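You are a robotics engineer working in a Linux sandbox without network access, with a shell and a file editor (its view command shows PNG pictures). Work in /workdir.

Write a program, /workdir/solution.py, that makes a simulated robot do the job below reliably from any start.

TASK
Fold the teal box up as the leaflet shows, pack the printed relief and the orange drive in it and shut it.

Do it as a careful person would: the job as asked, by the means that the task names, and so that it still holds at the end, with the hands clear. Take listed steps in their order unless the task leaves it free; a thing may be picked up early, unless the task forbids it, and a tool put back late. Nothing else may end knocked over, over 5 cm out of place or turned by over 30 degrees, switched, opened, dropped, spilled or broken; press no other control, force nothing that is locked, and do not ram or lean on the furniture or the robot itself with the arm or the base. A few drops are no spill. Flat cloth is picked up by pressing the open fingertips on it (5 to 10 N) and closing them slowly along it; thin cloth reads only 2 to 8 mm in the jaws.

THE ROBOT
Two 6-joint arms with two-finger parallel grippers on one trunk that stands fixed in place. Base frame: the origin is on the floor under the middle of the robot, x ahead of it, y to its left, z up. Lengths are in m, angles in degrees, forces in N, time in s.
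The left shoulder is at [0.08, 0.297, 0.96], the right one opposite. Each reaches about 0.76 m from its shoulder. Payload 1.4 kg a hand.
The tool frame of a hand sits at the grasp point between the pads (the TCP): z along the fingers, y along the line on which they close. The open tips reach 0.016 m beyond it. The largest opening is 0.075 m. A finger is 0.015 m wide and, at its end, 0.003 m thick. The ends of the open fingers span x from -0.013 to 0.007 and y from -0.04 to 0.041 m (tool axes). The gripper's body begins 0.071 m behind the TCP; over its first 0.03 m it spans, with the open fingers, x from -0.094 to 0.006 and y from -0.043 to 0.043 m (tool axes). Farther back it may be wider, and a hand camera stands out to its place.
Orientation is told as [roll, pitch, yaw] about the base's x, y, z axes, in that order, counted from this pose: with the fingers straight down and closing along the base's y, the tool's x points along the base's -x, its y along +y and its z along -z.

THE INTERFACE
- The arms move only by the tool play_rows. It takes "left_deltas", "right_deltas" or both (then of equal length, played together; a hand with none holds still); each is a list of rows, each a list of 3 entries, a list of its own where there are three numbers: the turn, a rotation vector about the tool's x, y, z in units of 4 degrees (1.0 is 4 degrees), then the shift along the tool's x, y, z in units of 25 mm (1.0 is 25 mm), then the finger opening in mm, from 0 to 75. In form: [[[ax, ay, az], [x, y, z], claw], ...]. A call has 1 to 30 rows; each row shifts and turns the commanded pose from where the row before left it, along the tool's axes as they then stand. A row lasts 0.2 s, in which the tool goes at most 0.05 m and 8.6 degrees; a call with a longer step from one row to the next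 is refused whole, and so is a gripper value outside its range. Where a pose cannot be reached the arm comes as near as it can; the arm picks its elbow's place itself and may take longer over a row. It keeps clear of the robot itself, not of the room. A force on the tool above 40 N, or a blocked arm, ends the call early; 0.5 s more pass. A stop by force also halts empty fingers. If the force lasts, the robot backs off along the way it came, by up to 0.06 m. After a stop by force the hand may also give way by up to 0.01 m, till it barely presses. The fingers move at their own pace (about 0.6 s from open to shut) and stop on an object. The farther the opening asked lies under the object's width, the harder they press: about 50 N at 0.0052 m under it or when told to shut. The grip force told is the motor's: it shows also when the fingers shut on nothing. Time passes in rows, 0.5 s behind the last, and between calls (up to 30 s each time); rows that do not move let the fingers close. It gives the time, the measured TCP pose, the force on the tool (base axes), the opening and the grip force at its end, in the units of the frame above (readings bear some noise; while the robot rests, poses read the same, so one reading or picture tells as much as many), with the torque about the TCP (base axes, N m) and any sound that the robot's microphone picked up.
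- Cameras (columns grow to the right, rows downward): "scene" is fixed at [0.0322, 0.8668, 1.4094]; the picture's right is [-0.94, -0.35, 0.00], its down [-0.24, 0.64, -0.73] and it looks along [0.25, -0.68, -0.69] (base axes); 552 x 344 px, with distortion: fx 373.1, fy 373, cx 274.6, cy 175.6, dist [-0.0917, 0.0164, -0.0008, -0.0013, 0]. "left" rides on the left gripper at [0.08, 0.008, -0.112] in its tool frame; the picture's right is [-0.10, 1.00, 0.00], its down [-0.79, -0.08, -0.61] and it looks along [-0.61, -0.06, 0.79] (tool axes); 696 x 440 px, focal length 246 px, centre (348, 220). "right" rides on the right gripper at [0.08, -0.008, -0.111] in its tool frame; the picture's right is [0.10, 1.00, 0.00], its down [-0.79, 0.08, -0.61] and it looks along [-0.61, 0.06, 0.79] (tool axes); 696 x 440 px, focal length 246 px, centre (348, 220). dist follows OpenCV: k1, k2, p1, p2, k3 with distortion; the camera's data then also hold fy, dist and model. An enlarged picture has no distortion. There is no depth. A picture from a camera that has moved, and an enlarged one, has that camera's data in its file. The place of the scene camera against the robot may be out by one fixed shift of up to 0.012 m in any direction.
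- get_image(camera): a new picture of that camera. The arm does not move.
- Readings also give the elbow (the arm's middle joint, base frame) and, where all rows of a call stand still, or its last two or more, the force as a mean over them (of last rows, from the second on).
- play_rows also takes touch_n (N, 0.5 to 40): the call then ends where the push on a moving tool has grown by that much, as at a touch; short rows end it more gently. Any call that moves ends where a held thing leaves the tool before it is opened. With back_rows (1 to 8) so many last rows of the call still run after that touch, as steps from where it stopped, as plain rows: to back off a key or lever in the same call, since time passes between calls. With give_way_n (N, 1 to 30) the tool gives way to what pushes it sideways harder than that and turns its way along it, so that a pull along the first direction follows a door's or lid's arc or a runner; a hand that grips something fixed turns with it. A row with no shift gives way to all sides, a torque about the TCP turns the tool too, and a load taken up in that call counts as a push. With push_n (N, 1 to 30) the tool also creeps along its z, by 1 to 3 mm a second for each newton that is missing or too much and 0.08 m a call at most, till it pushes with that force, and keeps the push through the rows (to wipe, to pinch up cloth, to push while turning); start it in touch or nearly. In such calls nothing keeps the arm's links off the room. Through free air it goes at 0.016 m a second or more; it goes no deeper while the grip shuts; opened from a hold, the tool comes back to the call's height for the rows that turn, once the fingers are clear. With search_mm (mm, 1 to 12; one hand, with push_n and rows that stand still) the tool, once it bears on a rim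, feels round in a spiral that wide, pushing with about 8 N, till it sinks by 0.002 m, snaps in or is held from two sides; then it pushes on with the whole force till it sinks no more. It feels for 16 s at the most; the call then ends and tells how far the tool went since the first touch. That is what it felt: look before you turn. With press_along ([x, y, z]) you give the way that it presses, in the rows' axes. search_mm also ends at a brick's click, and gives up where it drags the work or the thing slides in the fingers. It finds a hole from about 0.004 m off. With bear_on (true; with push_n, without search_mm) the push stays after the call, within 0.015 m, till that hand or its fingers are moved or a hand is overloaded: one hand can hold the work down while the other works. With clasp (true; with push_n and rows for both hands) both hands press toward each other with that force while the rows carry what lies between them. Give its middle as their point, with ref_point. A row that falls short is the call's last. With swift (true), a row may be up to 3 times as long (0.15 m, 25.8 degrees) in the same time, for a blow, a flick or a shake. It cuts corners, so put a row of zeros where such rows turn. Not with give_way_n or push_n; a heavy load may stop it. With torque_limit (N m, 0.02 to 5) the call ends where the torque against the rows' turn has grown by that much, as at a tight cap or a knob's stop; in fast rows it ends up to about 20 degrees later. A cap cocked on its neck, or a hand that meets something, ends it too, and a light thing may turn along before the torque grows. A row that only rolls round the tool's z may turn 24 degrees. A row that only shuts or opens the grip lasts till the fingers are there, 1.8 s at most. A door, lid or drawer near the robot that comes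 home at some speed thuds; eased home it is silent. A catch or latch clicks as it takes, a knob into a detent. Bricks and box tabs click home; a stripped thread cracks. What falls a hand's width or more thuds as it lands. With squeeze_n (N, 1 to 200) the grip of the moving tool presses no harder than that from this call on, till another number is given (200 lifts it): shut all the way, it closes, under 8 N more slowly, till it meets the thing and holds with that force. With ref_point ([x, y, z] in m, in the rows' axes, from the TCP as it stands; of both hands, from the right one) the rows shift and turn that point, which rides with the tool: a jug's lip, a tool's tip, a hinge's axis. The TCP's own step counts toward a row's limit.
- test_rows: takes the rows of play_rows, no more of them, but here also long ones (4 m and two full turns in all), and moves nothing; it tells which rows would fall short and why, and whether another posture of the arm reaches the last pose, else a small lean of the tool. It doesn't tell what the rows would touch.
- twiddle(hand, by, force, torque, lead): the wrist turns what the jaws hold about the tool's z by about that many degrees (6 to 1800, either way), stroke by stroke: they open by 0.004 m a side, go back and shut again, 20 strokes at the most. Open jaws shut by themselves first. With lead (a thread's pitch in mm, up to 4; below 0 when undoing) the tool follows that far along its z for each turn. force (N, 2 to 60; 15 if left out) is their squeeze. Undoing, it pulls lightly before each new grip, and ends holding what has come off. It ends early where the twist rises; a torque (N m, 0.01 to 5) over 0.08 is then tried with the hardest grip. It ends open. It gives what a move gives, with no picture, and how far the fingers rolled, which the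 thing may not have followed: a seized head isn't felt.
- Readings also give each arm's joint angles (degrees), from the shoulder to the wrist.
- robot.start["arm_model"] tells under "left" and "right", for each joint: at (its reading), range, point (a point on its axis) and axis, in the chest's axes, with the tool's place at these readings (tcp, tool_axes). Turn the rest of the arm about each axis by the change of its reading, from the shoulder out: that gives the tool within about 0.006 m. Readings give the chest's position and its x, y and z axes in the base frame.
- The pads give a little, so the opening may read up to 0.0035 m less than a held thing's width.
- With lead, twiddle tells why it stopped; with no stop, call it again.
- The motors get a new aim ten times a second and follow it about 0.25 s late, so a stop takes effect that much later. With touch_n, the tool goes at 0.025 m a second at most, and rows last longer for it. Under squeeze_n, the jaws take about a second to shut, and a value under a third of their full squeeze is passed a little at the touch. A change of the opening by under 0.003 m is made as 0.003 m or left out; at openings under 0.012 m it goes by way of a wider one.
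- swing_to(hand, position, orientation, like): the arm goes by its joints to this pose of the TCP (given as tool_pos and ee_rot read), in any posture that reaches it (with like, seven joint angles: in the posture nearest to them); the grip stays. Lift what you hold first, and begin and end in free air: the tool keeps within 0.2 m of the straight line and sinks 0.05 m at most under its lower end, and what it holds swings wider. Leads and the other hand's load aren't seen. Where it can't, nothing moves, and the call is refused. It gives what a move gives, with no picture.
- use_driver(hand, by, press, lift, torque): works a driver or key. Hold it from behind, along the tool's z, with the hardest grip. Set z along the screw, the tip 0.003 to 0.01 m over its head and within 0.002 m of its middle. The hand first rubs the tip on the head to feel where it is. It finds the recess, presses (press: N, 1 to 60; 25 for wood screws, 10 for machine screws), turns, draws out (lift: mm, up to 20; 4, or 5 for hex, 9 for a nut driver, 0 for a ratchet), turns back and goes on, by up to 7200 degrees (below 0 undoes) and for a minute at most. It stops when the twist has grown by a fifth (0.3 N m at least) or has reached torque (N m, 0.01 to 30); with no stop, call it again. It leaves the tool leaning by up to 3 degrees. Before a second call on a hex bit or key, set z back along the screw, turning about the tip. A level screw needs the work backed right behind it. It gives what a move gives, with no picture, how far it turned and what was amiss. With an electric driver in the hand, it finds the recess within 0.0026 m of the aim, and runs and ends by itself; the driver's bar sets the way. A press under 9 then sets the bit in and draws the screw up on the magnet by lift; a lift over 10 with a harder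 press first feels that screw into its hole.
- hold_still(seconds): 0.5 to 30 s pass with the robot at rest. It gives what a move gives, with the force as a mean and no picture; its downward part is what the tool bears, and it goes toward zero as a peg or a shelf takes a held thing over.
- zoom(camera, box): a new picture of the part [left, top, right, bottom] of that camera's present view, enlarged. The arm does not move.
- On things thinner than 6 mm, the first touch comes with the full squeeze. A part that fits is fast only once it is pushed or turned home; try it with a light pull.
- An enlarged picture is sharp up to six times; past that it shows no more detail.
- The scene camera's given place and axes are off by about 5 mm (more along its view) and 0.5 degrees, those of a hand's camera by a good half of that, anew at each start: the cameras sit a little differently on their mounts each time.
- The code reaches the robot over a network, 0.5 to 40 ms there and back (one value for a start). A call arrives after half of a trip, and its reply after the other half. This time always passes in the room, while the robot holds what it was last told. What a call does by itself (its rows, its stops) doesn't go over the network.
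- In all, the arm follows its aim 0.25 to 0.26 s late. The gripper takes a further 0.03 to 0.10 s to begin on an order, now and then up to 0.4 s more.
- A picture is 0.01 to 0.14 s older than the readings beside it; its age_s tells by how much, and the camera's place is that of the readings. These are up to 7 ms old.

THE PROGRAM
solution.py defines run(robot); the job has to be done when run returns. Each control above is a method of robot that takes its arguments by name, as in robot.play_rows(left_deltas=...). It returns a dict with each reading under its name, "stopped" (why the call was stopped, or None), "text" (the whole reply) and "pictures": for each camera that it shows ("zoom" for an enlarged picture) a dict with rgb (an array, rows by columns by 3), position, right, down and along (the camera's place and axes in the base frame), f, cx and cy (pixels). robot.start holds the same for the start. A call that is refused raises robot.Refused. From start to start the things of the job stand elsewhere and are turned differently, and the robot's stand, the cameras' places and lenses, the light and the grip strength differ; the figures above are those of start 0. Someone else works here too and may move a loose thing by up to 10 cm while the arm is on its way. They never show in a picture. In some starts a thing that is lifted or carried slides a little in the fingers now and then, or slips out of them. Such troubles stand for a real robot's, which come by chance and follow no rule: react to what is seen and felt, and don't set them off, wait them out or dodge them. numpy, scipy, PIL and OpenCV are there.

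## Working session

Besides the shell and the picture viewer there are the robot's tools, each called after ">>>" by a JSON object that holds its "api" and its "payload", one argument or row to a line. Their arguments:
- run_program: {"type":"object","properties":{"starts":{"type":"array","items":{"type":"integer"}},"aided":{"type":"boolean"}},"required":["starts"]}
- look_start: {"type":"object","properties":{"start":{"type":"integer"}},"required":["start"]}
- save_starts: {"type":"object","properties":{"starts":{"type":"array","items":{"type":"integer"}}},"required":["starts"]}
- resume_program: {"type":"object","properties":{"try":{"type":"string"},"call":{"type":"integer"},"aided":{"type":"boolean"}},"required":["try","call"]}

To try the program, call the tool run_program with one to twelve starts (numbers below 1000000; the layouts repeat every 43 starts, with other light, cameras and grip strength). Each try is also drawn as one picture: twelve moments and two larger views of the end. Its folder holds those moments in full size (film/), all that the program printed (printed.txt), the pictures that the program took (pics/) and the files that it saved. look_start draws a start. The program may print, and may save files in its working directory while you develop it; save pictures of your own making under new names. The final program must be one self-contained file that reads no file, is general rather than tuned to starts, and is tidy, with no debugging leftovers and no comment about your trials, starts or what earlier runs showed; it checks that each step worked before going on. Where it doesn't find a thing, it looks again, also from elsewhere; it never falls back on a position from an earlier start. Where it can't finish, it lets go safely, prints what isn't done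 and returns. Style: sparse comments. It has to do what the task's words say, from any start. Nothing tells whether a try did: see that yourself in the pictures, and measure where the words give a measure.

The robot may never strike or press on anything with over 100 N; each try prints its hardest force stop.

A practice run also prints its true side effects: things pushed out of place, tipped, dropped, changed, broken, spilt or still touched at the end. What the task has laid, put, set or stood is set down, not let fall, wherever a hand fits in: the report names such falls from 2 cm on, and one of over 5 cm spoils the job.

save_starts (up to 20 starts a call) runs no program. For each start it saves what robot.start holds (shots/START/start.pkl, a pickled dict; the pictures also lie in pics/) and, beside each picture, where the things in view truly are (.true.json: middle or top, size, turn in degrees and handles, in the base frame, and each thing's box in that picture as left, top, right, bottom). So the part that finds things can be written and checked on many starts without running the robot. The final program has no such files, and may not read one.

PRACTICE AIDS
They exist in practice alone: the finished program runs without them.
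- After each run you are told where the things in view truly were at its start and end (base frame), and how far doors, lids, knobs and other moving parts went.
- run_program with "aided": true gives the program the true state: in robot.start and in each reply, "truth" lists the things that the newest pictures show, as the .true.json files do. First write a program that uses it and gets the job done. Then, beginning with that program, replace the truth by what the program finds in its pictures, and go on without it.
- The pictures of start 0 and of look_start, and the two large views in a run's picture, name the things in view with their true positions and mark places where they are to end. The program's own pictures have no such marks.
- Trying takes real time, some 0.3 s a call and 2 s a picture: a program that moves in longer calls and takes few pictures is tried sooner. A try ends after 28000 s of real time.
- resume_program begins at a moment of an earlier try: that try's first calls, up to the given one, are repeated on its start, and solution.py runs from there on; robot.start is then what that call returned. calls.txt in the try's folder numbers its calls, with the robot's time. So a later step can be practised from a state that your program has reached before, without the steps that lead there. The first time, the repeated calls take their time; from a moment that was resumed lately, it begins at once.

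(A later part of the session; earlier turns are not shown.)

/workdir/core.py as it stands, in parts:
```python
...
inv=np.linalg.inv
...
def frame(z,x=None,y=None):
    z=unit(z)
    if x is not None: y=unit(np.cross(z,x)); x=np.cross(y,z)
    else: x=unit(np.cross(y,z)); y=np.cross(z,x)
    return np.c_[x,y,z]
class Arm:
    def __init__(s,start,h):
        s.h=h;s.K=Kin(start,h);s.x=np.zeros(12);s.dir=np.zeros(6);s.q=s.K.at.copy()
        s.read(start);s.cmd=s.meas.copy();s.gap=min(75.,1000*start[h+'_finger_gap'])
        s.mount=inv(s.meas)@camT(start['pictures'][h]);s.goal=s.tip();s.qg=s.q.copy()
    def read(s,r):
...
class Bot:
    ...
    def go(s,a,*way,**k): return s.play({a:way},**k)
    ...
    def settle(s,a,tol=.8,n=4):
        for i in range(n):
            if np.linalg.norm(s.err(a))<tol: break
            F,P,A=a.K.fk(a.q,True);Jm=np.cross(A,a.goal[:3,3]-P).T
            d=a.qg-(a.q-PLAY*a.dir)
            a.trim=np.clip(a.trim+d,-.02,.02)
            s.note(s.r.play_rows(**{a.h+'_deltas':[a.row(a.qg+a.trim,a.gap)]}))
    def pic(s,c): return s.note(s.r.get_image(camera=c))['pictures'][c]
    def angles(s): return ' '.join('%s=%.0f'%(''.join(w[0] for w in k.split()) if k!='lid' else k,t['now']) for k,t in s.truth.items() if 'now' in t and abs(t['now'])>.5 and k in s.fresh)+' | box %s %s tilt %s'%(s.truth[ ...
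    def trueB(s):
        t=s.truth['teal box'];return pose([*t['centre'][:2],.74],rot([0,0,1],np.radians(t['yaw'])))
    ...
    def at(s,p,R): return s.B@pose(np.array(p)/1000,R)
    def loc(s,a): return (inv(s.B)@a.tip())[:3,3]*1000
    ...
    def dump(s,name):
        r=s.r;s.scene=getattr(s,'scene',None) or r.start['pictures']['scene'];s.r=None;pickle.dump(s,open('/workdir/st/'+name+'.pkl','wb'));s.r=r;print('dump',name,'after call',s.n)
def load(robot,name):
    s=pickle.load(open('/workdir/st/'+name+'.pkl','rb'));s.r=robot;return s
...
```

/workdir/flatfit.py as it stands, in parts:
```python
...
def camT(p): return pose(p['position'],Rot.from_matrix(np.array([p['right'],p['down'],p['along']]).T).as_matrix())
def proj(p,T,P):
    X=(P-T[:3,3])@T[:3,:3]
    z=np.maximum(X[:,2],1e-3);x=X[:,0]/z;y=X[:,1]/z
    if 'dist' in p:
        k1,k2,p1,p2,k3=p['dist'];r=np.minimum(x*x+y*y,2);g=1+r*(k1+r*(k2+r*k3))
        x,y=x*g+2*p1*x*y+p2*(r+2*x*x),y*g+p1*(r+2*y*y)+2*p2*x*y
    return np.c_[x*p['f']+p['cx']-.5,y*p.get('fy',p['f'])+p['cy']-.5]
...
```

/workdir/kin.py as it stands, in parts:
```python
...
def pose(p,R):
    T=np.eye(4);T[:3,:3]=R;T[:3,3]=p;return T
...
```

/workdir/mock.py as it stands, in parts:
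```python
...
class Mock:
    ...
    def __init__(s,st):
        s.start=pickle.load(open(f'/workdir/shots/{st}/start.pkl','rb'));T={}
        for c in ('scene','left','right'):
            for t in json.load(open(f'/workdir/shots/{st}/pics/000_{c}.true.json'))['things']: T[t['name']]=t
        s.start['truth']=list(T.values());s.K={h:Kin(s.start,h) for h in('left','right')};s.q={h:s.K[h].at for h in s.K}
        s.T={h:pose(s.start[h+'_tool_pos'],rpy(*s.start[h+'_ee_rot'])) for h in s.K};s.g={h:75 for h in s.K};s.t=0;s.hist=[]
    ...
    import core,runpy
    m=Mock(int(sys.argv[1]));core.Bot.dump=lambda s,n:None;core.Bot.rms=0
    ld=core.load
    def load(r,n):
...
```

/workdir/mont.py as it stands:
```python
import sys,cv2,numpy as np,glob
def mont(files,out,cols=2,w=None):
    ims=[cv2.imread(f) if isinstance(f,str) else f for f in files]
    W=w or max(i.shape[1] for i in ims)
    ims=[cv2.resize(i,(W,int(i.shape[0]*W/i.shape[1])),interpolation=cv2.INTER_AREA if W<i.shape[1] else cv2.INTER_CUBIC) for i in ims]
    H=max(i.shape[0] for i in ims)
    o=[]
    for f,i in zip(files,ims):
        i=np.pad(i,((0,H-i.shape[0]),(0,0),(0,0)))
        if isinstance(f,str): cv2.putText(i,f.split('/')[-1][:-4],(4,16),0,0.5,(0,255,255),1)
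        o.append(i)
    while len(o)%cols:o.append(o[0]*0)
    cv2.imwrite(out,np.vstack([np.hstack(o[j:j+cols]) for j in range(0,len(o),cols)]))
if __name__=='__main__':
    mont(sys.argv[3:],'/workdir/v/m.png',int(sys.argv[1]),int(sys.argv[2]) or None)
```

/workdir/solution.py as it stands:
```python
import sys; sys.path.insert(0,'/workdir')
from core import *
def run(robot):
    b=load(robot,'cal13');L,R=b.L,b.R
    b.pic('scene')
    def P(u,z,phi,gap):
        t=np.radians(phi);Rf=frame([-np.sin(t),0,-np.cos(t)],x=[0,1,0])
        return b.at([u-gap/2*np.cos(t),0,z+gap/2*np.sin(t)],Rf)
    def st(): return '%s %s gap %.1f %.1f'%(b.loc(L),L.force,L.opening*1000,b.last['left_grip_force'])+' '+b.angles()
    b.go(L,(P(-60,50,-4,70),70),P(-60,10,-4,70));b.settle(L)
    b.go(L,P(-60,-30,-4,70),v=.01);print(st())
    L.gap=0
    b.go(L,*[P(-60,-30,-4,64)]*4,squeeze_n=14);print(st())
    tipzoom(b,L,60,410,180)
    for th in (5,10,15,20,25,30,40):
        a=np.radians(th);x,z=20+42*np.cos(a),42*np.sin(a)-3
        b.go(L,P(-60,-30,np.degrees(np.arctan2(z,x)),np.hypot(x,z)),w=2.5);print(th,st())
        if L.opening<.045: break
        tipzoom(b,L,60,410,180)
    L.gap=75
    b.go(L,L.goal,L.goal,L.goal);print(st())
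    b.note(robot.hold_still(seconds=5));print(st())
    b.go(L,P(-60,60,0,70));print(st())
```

>>> {"api": "resume_program", "payload": {
  "try": "runs/012_start13",
  "call": 24,
  "aided": true
}}

```text
start 13: the program ran to its end; ended at 56 s after 23 calls; force stops 0; side effects: none; picture: runs/016_start13/film.png
truly, at the start (base frame, m): teal box middle [0.419, 0.055, 0.741], turned -10.0 degrees; printed relief middle [0.403, -0.168, 0.752], turned 171.0 degrees; teal box inside top [0.419, 0.056, 0.743], turned -10.0 degrees; orange drive middle [0.538, -0.239, 0.749], turned 114.0 degrees; teal box left side middle [0.317, 0.073, 0.741], turned to 0.0 degrees (shut 90.0, open 0.0); teal box left back ear middle [0.337, 0.179, 0.741], turned to 0.0 degrees (shut 90.0, open 0.0); teal box left front ear middle [0.298, -0.035, 0.741], turned to -0.0 degrees (shut 90.0, open 0.0); teal box back wall middle [0.438, 0.161, 0.741], turned to -0.0 degrees (shut 90.0, open 0.0); teal box front wall middle [0.399, -0.052, 0.741], turned to -0.0 degrees (shut 90.0, open 0.0); teal box wall top middle [0.395, -0.076, 0.741], turned to 0.0 degrees (shut 90.0, open 0.0); teal box inner wall middle [0.39, -0.1, 0.741], turned to 0.0 degrees (shut 90.0, open 0.0); teal box right side middle [0.52, 0.036, 0.741], turned to 0.0 degrees (shut 90.0, open 0.0); teal box left lid wing middle [0.365, 0.282, 0.741], turned to 0.0 degrees (shut 90.0, open 0.0); teal box right back ear middle [0.539, 0.142, 0.741], turned to 0.0 degrees (shut 90.0, open 0.0); teal box lid middle [0.457, 0.262, 0.741], turned to 0.0 degrees (shut 90.0, open 0.0); teal box right front ear middle [0.5, -0.072, 0.741], turned to -0.0 degrees (shut 90.0, open 0.0)
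truly, at the end (base frame, m): teal box middle [0.426, 0.056, 0.742], turned -9.0 degrees; printed relief middle [0.403, -0.168, 0.752], turned 171.0 degrees; teal box inside top [0.427, 0.058, 0.743], turned -9.0 degrees; orange drive middle [0.538, -0.239, 0.749], turned 114.0 degrees; teal box left side middle [0.325, 0.073, 0.744], turned to 7.5 degrees (shut 90.0, open 0.0); teal box left front ear middle [0.307, -0.036, 0.744], turned to 0.0 degrees (shut 90.0, open 0.0); teal box left back ear middle [0.342, 0.179, 0.744], turned to 0.1 degrees (shut 90.0, open 0.0); teal box front wall middle [0.409, -0.051, 0.742], turned to 0.1 degrees (shut 90.0, open 0.0); teal box back wall middle [0.444, 0.163, 0.742], turned to -0.0 degrees (shut 90.0, open 0.0); teal box wall top middle [0.405, -0.075, 0.742], turned to -0.0 degrees (shut 90.0, open 0.0); teal box inner wall middle [0.401, -0.099, 0.742], turned to -0.0 degrees (shut 90.0, open 0.0); teal box right side middle [0.528, 0.04, 0.742], turned to 0.0 degrees (shut 90.0, open 0.0); teal box left lid wing middle [0.369, 0.283, 0.742], turned to 0.1 degrees (shut 90.0, open 0.0); teal box right front ear middle [0.51, -0.069, 0.742], turned to 0.1 degrees (shut 90.0, open 0.0); teal box right back ear middle [0.545, 0.146, 0.742], turned to 0.0 degrees (shut 90.0, open 0.0); teal box lid middle [0.46, 0.265, 0.741], turned to 0.0 degrees (shut 90.0, open 0.0)
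truly, parts that move: teal box left side turns from 90 (shut) to 0 (open) degrees: 0 at the start, 0 to 23.1 on the way, 7.5 at the end; teal box left back ear turns from 90 (shut) to 0 (open) degrees: 0 at the start, 0 to 0.1 on the way, 0.1 at the end; teal box left front ear turns from 90 (shut) to 0 (open) degrees: -0 at the start, -0 to -0 on the way, 0 at the end; teal box back wall turns from 90 (shut) to 0 (open) degrees: -0 at the start, -0 to 0.1 on the way, -0 at the end; teal box front wall turns from 90 (shut) to 0 (open) degrees: -0 at the start, -0 to 0.1 on the way, 0.1 at the end; teal box wall top turns from 90 (shut) to 0 (open) degrees: 0 at the start, 0 to 0 on the way, -0 at the end; teal box inner wall turns from 90 (shut) to 0 (open) degrees: 0 at the start, 0 to 0 on the way, -0 at the end; teal box right side turns from 90 (shut) to 0 (open) degrees: 0 at the start, 0 to 0 on the way, 0 at the end
[-96.    0.4   0.6] [-3.7  1.3 22.1] gap 69.2 0.5  | box [0.419, 0.055, 0.741] -10.0 tilt 0
[-98.    1.2  -0.1] [-5.5 -0.7 21.7] gap 55.5 5.5  | box [0.415, 0.055, 0.741] -11.0 tilt 0
5 [-99.2   0.5   1.5] [-7.2 -0.8 18.7] gap 54.3 10.4 ls=5 | box [0.415, 0.055, 0.741] -11.0 tilt 0
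10 [-98.8   0.4   3.1] [-6.   0.3 16.7] gap 54.1 9.1 ls=9 | box [0.415, 0.055, 0.741] -11.0 tilt 0
15 [-98.7   0.6   5.1] [-5.5 -0.1 16.6] gap 53.4 12.8 ls=14 | box [0.415, 0.055, 0.741] -11.0 tilt 0
20 [-97.9   0.9   6.7] [-4.4  1.4 14.8] gap 53.0 11.4 ls=18 | box [0.415, 0.055, 0.741] -11.0 tilt 0
25 [-97.9   0.7   8.4] [-3.3 -0.2 13.9] gap 52.6 9.9 ls=23 | box [0.415, 0.055, 0.741] -11.0 tilt 0
30 [-91.1   0.    7.2] [-0.1 -1.1 10.2] gap 33.3 0.1 ls=8 | box [0.416, 0.055, 0.741] -11.0 tilt 0
[-101.7    3.1   16.4] [-0.2 -1.5  3.8] gap 74.5 0.2 ls=8 | box [0.425, 0.056, 0.741] -9.0 tilt 0
[-101.7    3.1   16.4] [-1.4  0.   2.9] gap 74.5 0.2 ls=8 | box [0.425, 0.056, 0.741] -9.0 tilt 0
[-93.7  -1.2  58.8] [ 0.5 -0.3  0.2] gap 74.7 0.0 ls=8 | box [0.426, 0.056, 0.742] -9.0 tilt 0
```

```bash
cd /workdir; python3 mont.py 3 550 runs/016_start13/pics/*zoom.png
```

```text
(no output)
```

View /workdir/v/m.png

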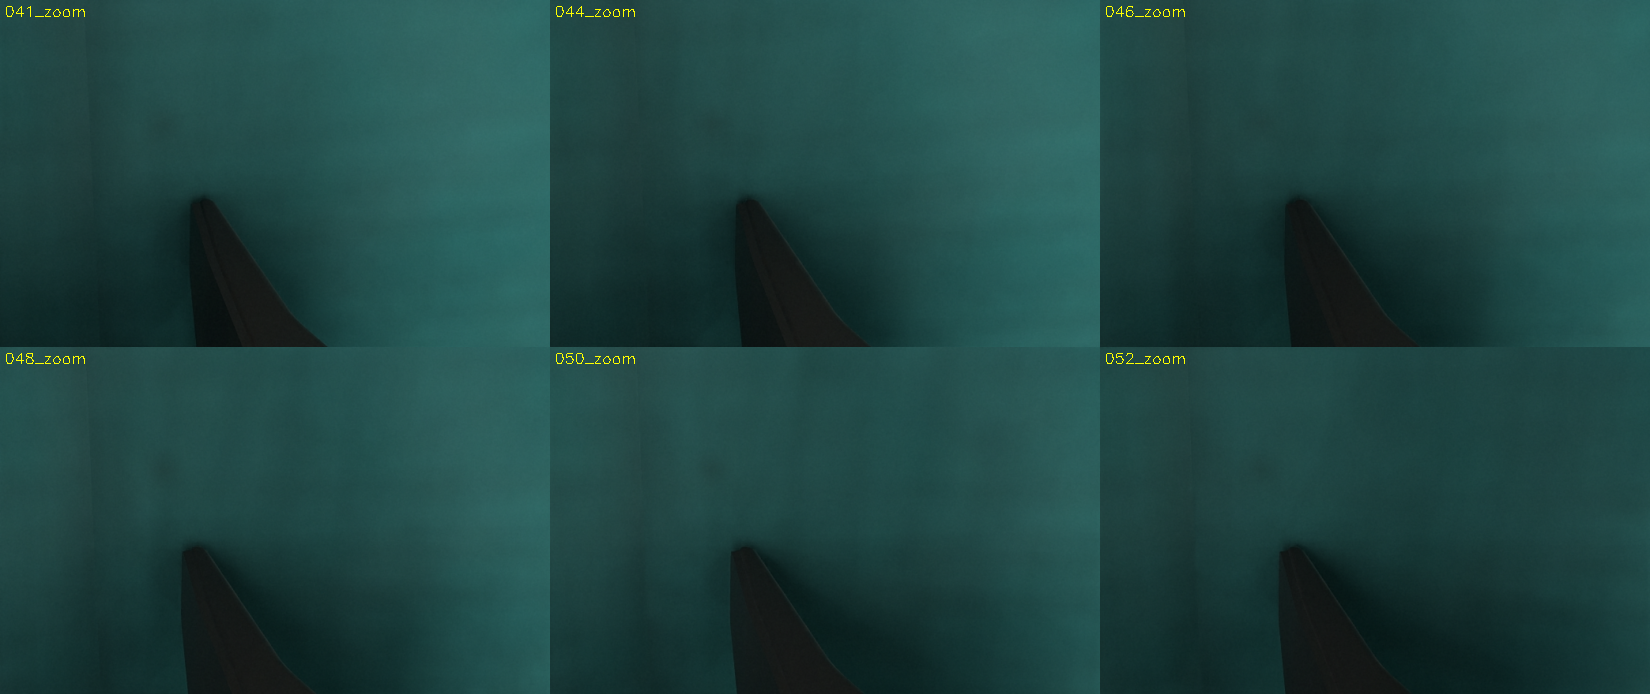

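```bash
cd /workdir
cat > maps.py <<'E'
import pickle,json,sys
from flatfit import *
from mont import mont
ims=[]
S=300
for st in range(32):
    s=pickle.load(open(f'shots/{st}/start.pkl','rb'))
    xx,yy=np.meshgrid(np.arange(1.0*S,0.0*S,-1)/S,np.arange(.75*S,-.55*S,-1)/S,indexing='ij')
    P=np.c_[xx.ravel(),yy.ravel(),0*xx.ravel()+.742]
    im=np.zeros(xx.shape+(3,),'u1')
    for c in('scene','right','left'):
        p=s['pictures'][c];T=camT(p);x=proj(p,T,P).reshape(xx.shape+(2,)).astype('f4')
        o=cv2.remap(p['rgb'][:,:,::-1].copy(),x[...,0],x[...,1],cv2.INTER_LINEAR)
        ok=(((P-T[:3,3])@T[:3,2])>0.01).reshape(xx.shape)&(o.max(2)>(0 if c=='scene' else 80))
        if c!='scene': ok&=(im.max(2)<70)|((im.max(2).astype(int)-im.min(2)<15)&(o.max(2).astype(int)-o.min(2)>40))
        im[ok]=o[ok]
    for x in (.2,.4,.6,.8): cv2.line(im,(0,int((1-x)*S)),(999,int((1-x)*S)),(0,0,255),1)
    for y in (-.3,0,.3): cv2.line(im,(int((.75-y)*S),0),(int((.75-y)*S),999),(0,0,255),1)
    cv2.putText(im,str(st),(5,20),0,.6,(0,255,255),2);ims.append(im)
mont([ims[i] for i in (0,1,3,4,6,7,8,10,11,15,16,17,19,20,21,24,25,27,28,29)],'v/m.png',5,340)
E
python3 maps.py
```

```text
(no output)
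```

View /workdir/v/m.png

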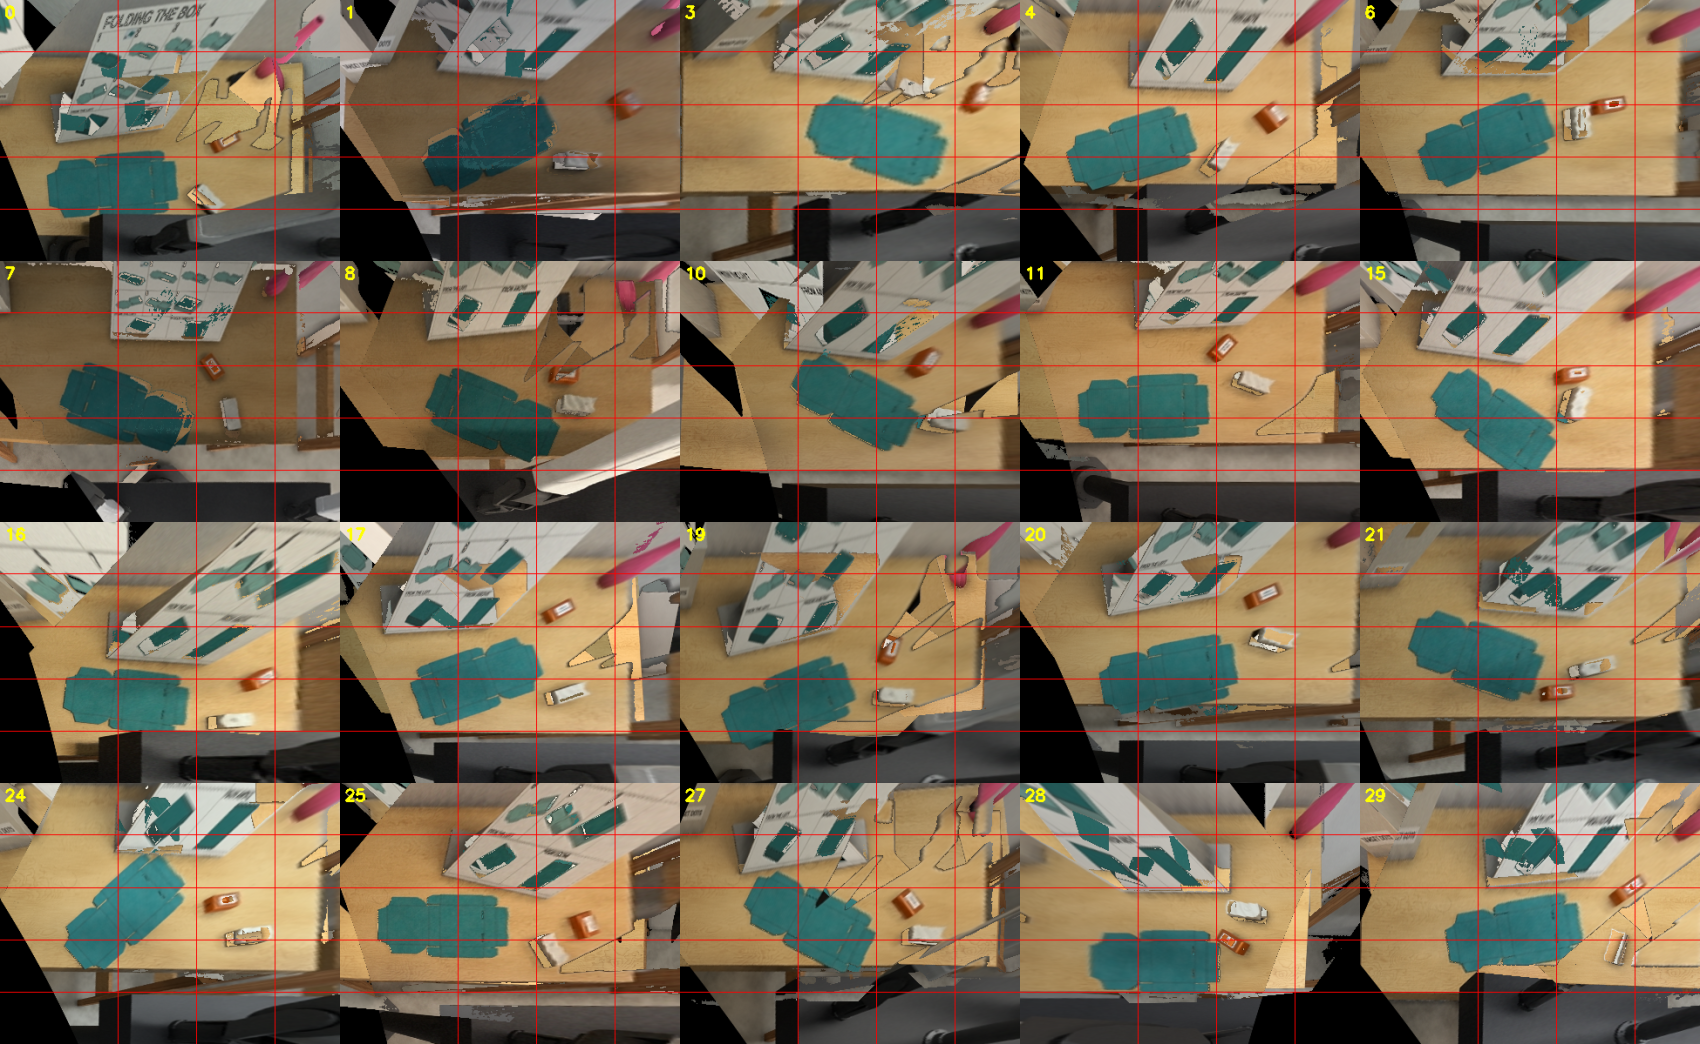

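```bash
cd /workdir
cat > solution.py <<'E'
import sys; sys.path.insert(0,'/workdir')
from core import *
def run(robot):
    b=load(robot,'cal13');L,R=b.L,b.R
    b.pic('scene');T0=b.trueB();B0=b.B
    def sync(): b.B=B0@inv(T0)@b.trueB()
    for sg in(1,-1):
        nm='right side' if sg>0 else 'left side'
        def P(u,z,phi,gap):
            t=np.radians(phi);Rf=frame([sg*np.sin(t),0,-np.cos(t)],x=[0,1,0])
            return b.at([sg*(u+gap/2*np.cos(t)),0,z+gap/2*np.sin(t)],Rf)
        def st(): return '%s %s gap %.1f %.1f'%(b.loc(L),L.force,L.opening*1000,b.last['left_grip_force'])+' '+b.angles()
        sync()
        b.go(L,(P(53,60,-3,75),75),P(53,10,-3,75));b.settle(L)
        b.go(L,P(53,-28,-3,75),v=.015);print(st())
        L.gap=0
        b.go(L,*[P(53,-28,-3,68)]*4,squeeze_n=12);print(st())
        g=L.opening*1000;d=g-42;u=b.loc(L)[0]*sg-g/2;way=[]
        for th in (10,20,30,40,50):
            a=np.radians(th);x,z=d+42*np.cos(a),42*np.sin(a)-3
            way.append(P(u,-28,np.degrees(np.arctan2(z,x)),np.hypot(x,z)))
        b.go(L,*way,w=7.5);print(st())
        b.go(L,(P(u+5,15,15,75),75),P(65,10,-3,75));print(st());sync()
        b.go(L,P(68,-12,-3,75));print(st())
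        for g in (60,45,35,25,15):
            L.gap=g-3;b.go(L,P(70,-12,-2,g),P(70,-12,-2,g),squeeze_n=20);print(g,st())
        b.go(L,(L.goal,75),L.goal,L.goal,P(60,70,0,75));print(st())
    b.pic('scene')
E
python3 mock.py 13 | grep -i -E "reach|error|time"
```

```text
REACH left [488.2  54.1 807.4] 0.0034 0.0 [ 33.5  76.5  17.1  88.   89.8 -61. ]
REACH left [502.6  29.9 799.2] 0.0273 8.3 [ 35.   73.9  24.9  79.7  89.9 -65.8]
REACH left [502.6  29.9 774.2] 0.0165 9.1 [ 35.   76.6  24.9  78.9  89.9 -65.8]
REACH left [502.6  29.9 749.2] 0.0107 10.5 [ 35.   79.3  24.9  77.5  89.9 -65.8]
REACH left [502.6  29.9 736.6] 0.0132 11.4 [ 35.   80.7  24.9  76.6  89.9 -65.8]
REACH left [502.6  29.9 723.9] 0.0141 12.7 [ 35.   82.1  24.9  75.3  89.9 -65.8]
REACH left [502.6  29.9 711.2] 0.0138 14.1 [ 35.   83.5  24.9  73.9  89.9 -65.8]
REACH left [499.2  30.6 711.4] 0.0113 13.9 [ 35.2  83.5  24.7  74.1  89.9 -65.6]
REACH left [499.2  30.6 711.4] 0.0113 13.9 [ 35.2  83.5  24.7  74.1  89.9 -65.6]
REACH left [499.2  30.6 711.4] 0.0113 13.9 [ 35.2  83.5  24.7  74.1  89.9 -65.6]
REACH left [499.2  30.6 711.4] 0.0113 13.9 [ 35.2  83.5  24.7  74.1  89.9 -65.6]
REACH left [490.7  32.2 714.8] 0.0239 -0.4 [ 48.2  82.1 108.7 -88.4 128.5 -85.6]
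REACH left [490.   32.3 715.1] 0.0785 -0.4 [ 48.3  89.3 104.1 -88.4 128.9 -91.1]
REACH left [489.3  32.5 715.3] 0.1322 -0.4 [ 48.2  96.6  99.2 -88.4 128.4 -96.7]
REACH left [488.3  32.6 718.9] 0.1638 -0.4 [ 48.1 100.   97.3 -88.4 127.7 -99.7]
REACH left [486.8  32.9 722.2] 0.2019 -0.4 [  47.9  104.1   95.1  -88.4  126.5 -103. ]
REACH left [484.8  33.3 725.2] 0.2434 -0.4 [  47.6  108.5   93.3  -88.4  125.  -106.1]
REACH left [482.2  33.8 727.8] 0.2917 -0.4 [  47.2  112.9   92.9  -88.4  123.2 -109. ]
REACH left [485.4  33.2 730.3] 0.2327 -0.4 [  47.7  105.3   96.6  -88.4  125.7 -105. ]
REACH left [488.6  32.6 732.9] 0.1753 -0.4 [  48.    97.9  100.5  -88.4  127.4 -100.4]
REACH left [491.8  32.  735.4] 0.1185 -0.4 [ 48.   90.5 104.4 -88.4 128.4 -95.4]
REACH left [495.   31.4 737.9] 0.0622 -0.4 [ 47.9  83.2 108.3 -88.4 128.5 -90.2]
REACH left [498.2  30.7 740.5] 0.0061 -0.4 [ 47.4  75.8 112.1 -88.4 127.7 -85.1]
REACH left [519.6  26.6 754.8] 0.0058 -0.0 [ 35.1  94.4   2.   88.   92.4 -65.8]
REACH left [514.4  27.6 749.2] 0.0224 -0.0 [ 34.5  90.6   2.   88.   89.9 -66.3]Traceback (most recent call last):
  File "/workdir/mock.py", line 36, in <module>
    runpy.run_path('solution.py')['run'](m);print('time',m.t)
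    ~~~~~~~~~~~~~~~~~~~~~~~~~~~~~~~~~~~~^^^
  File "solution.py", line 23, in run
    b.go(L,(P(u+5,15,15,75),75),P(65,10,-3,75));print(st());sync()
    ~~~~^^^^^^^^^^^^^^^^^^^^^^^^^^^^^^^^^^^^^^^
  File "/workdir/core.py", line 84, in go
    def go(s,a,*way,**k): return s.play({a:way},**k)
                                 ~~~~~~^^^^^^^^^^^^^
  File "/workdir/core.py", line 82, in play
    r=s.note(s.r.play_rows(**{a.h+'_deltas':R[i:i+30] for a,R in rows.items()},**k))
             ~~~~~~~~~~~~~^^^^^^^^^^^^^^^^^^^^^^^^^^^^^^^^^^^^^^^^^^^^^^^^^^^^^^^^^
  File "/workdir/mock.py", line 22, in play_rows
    if np.linalg.norm(a)*4>8.6 or np.linalg.norm(d)>2: raise s.Refused('step')
                                                       ^^^^^^^^^^^^^^^^^^^^^^^
Mock.Refused: step
```

```bash
cd /workdir; cat > solution.py <<'E'
import sys; sys.path.insert(0,'/workdir')
from core import *
def run(robot):
    b=load(robot,'cal13');L,R=b.L,b.R
    b.pic('scene');T0=b.trueB();B0=b.B
    def sync(): b.B=B0@inv(T0)@b.trueB()
    def st(): return '%s %s gap %.1f %.1f'%(b.loc(L),L.force,L.opening*1000,b.last['left_grip_force'])+' '+b.angles()
    Rp=frame([0,0,-1],x=[0,1,0])
    b.go(L,(b.at([0,30,60],Rp),75),b.at([0,30,10],Rp),b.at([0,30,-5],Rp));print(st())
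    b.B=pose([.36,.14,b.B[2,3]],np.eye(3))
    b.go(L,b.at([0,30,-5],Rp),v=.01);print(st())
    b.go(L,b.at([0,30,40],Rp));sync();b.pic('scene')
    b.dump('drag13')
    for sg in(1,-1):
        def P(u,z,phi,gap):
            t=np.radians(phi);Rf=frame([sg*np.sin(t),0,-np.cos(t)],x=[0,1,0])
            return b.at([sg*(u+gap/2*np.cos(t)),0,z+gap/2*np.sin(t)],Rf)
        sync()
        b.go(L,(P(53,60,-3,75),75),P(53,10,-3,75));b.settle(L)
        b.go(L,P(53,-28,-3,75),v=.015);print(st())
        L.gap=0
        b.go(L,*[P(53,-28,-3,68)]*4,squeeze_n=12);print(st())
        g=60;d=g-42;u=b.loc(L)[0]*sg-g/2;way=[]
        for th in (10,20,30,40,50):
            a=np.radians(th);x,z=d+42*np.cos(a),42*np.sin(a)-3
            way.append(P(u,-28,np.degrees(np.arctan2(z,x)),np.hypot(x,z)))
        b.go(L,*way,w=7.5);print(st())
        b.go(L,(P(u+5,15,15,75),75),P(65,10,-3,75));print(st());sync()
        b.go(L,P(68,-12,-3,75));print(st())
        for g in (60,45,35,25,15):
            L.gap=g-3;b.go(L,P(70,-12,-2,g),P(70,-12,-2,g),squeeze_n=20);print(g,st())
        b.go(L,(L.goal,75),L.goal,L.goal,P(60,70,0,75));print(st())
    b.pic('scene')
E
sed -i 's/^    ld=core.load/    core.Bot.trueB=lambda s:s.B if hasattr(s,"B") else TB(s)\n    ld=core.load/; s/^    m=Mock(int(sys.argv\[1\]))/    TB=core.Bot.trueB;m=Mock(int(sys.argv[1]))/' mock.py; sed -i 's/def sync(): b.B=B0@inv(T0)@b.trueB()/def sync(): b.B=b.trueB()@inv(T0)@B0/' solution.py
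python3 mock.py 13 | grep -i -E "reach|error|time" | head
```

```text
time 38.3
```

```bash
cd /workdir; ls; ls runs | tail -30
```

```text
__pycache__
cal1.pkl
cal1.py
cal2.py
cal3.py
core.py
dev0.py
flatfit.py
geo0.py
kin.py
maps.py
mock.py
mont.py
pics
rect0.py
runs
shots
solution.py
st
start0
tab.py
v
003_start0
004_start15
005_start25
006_start25
007_start7
008_start10
009_start13
009_start30
009_start5
010_start13
011_start13
012_start13
013_start13
014_start13
015_start13
016_start13
```

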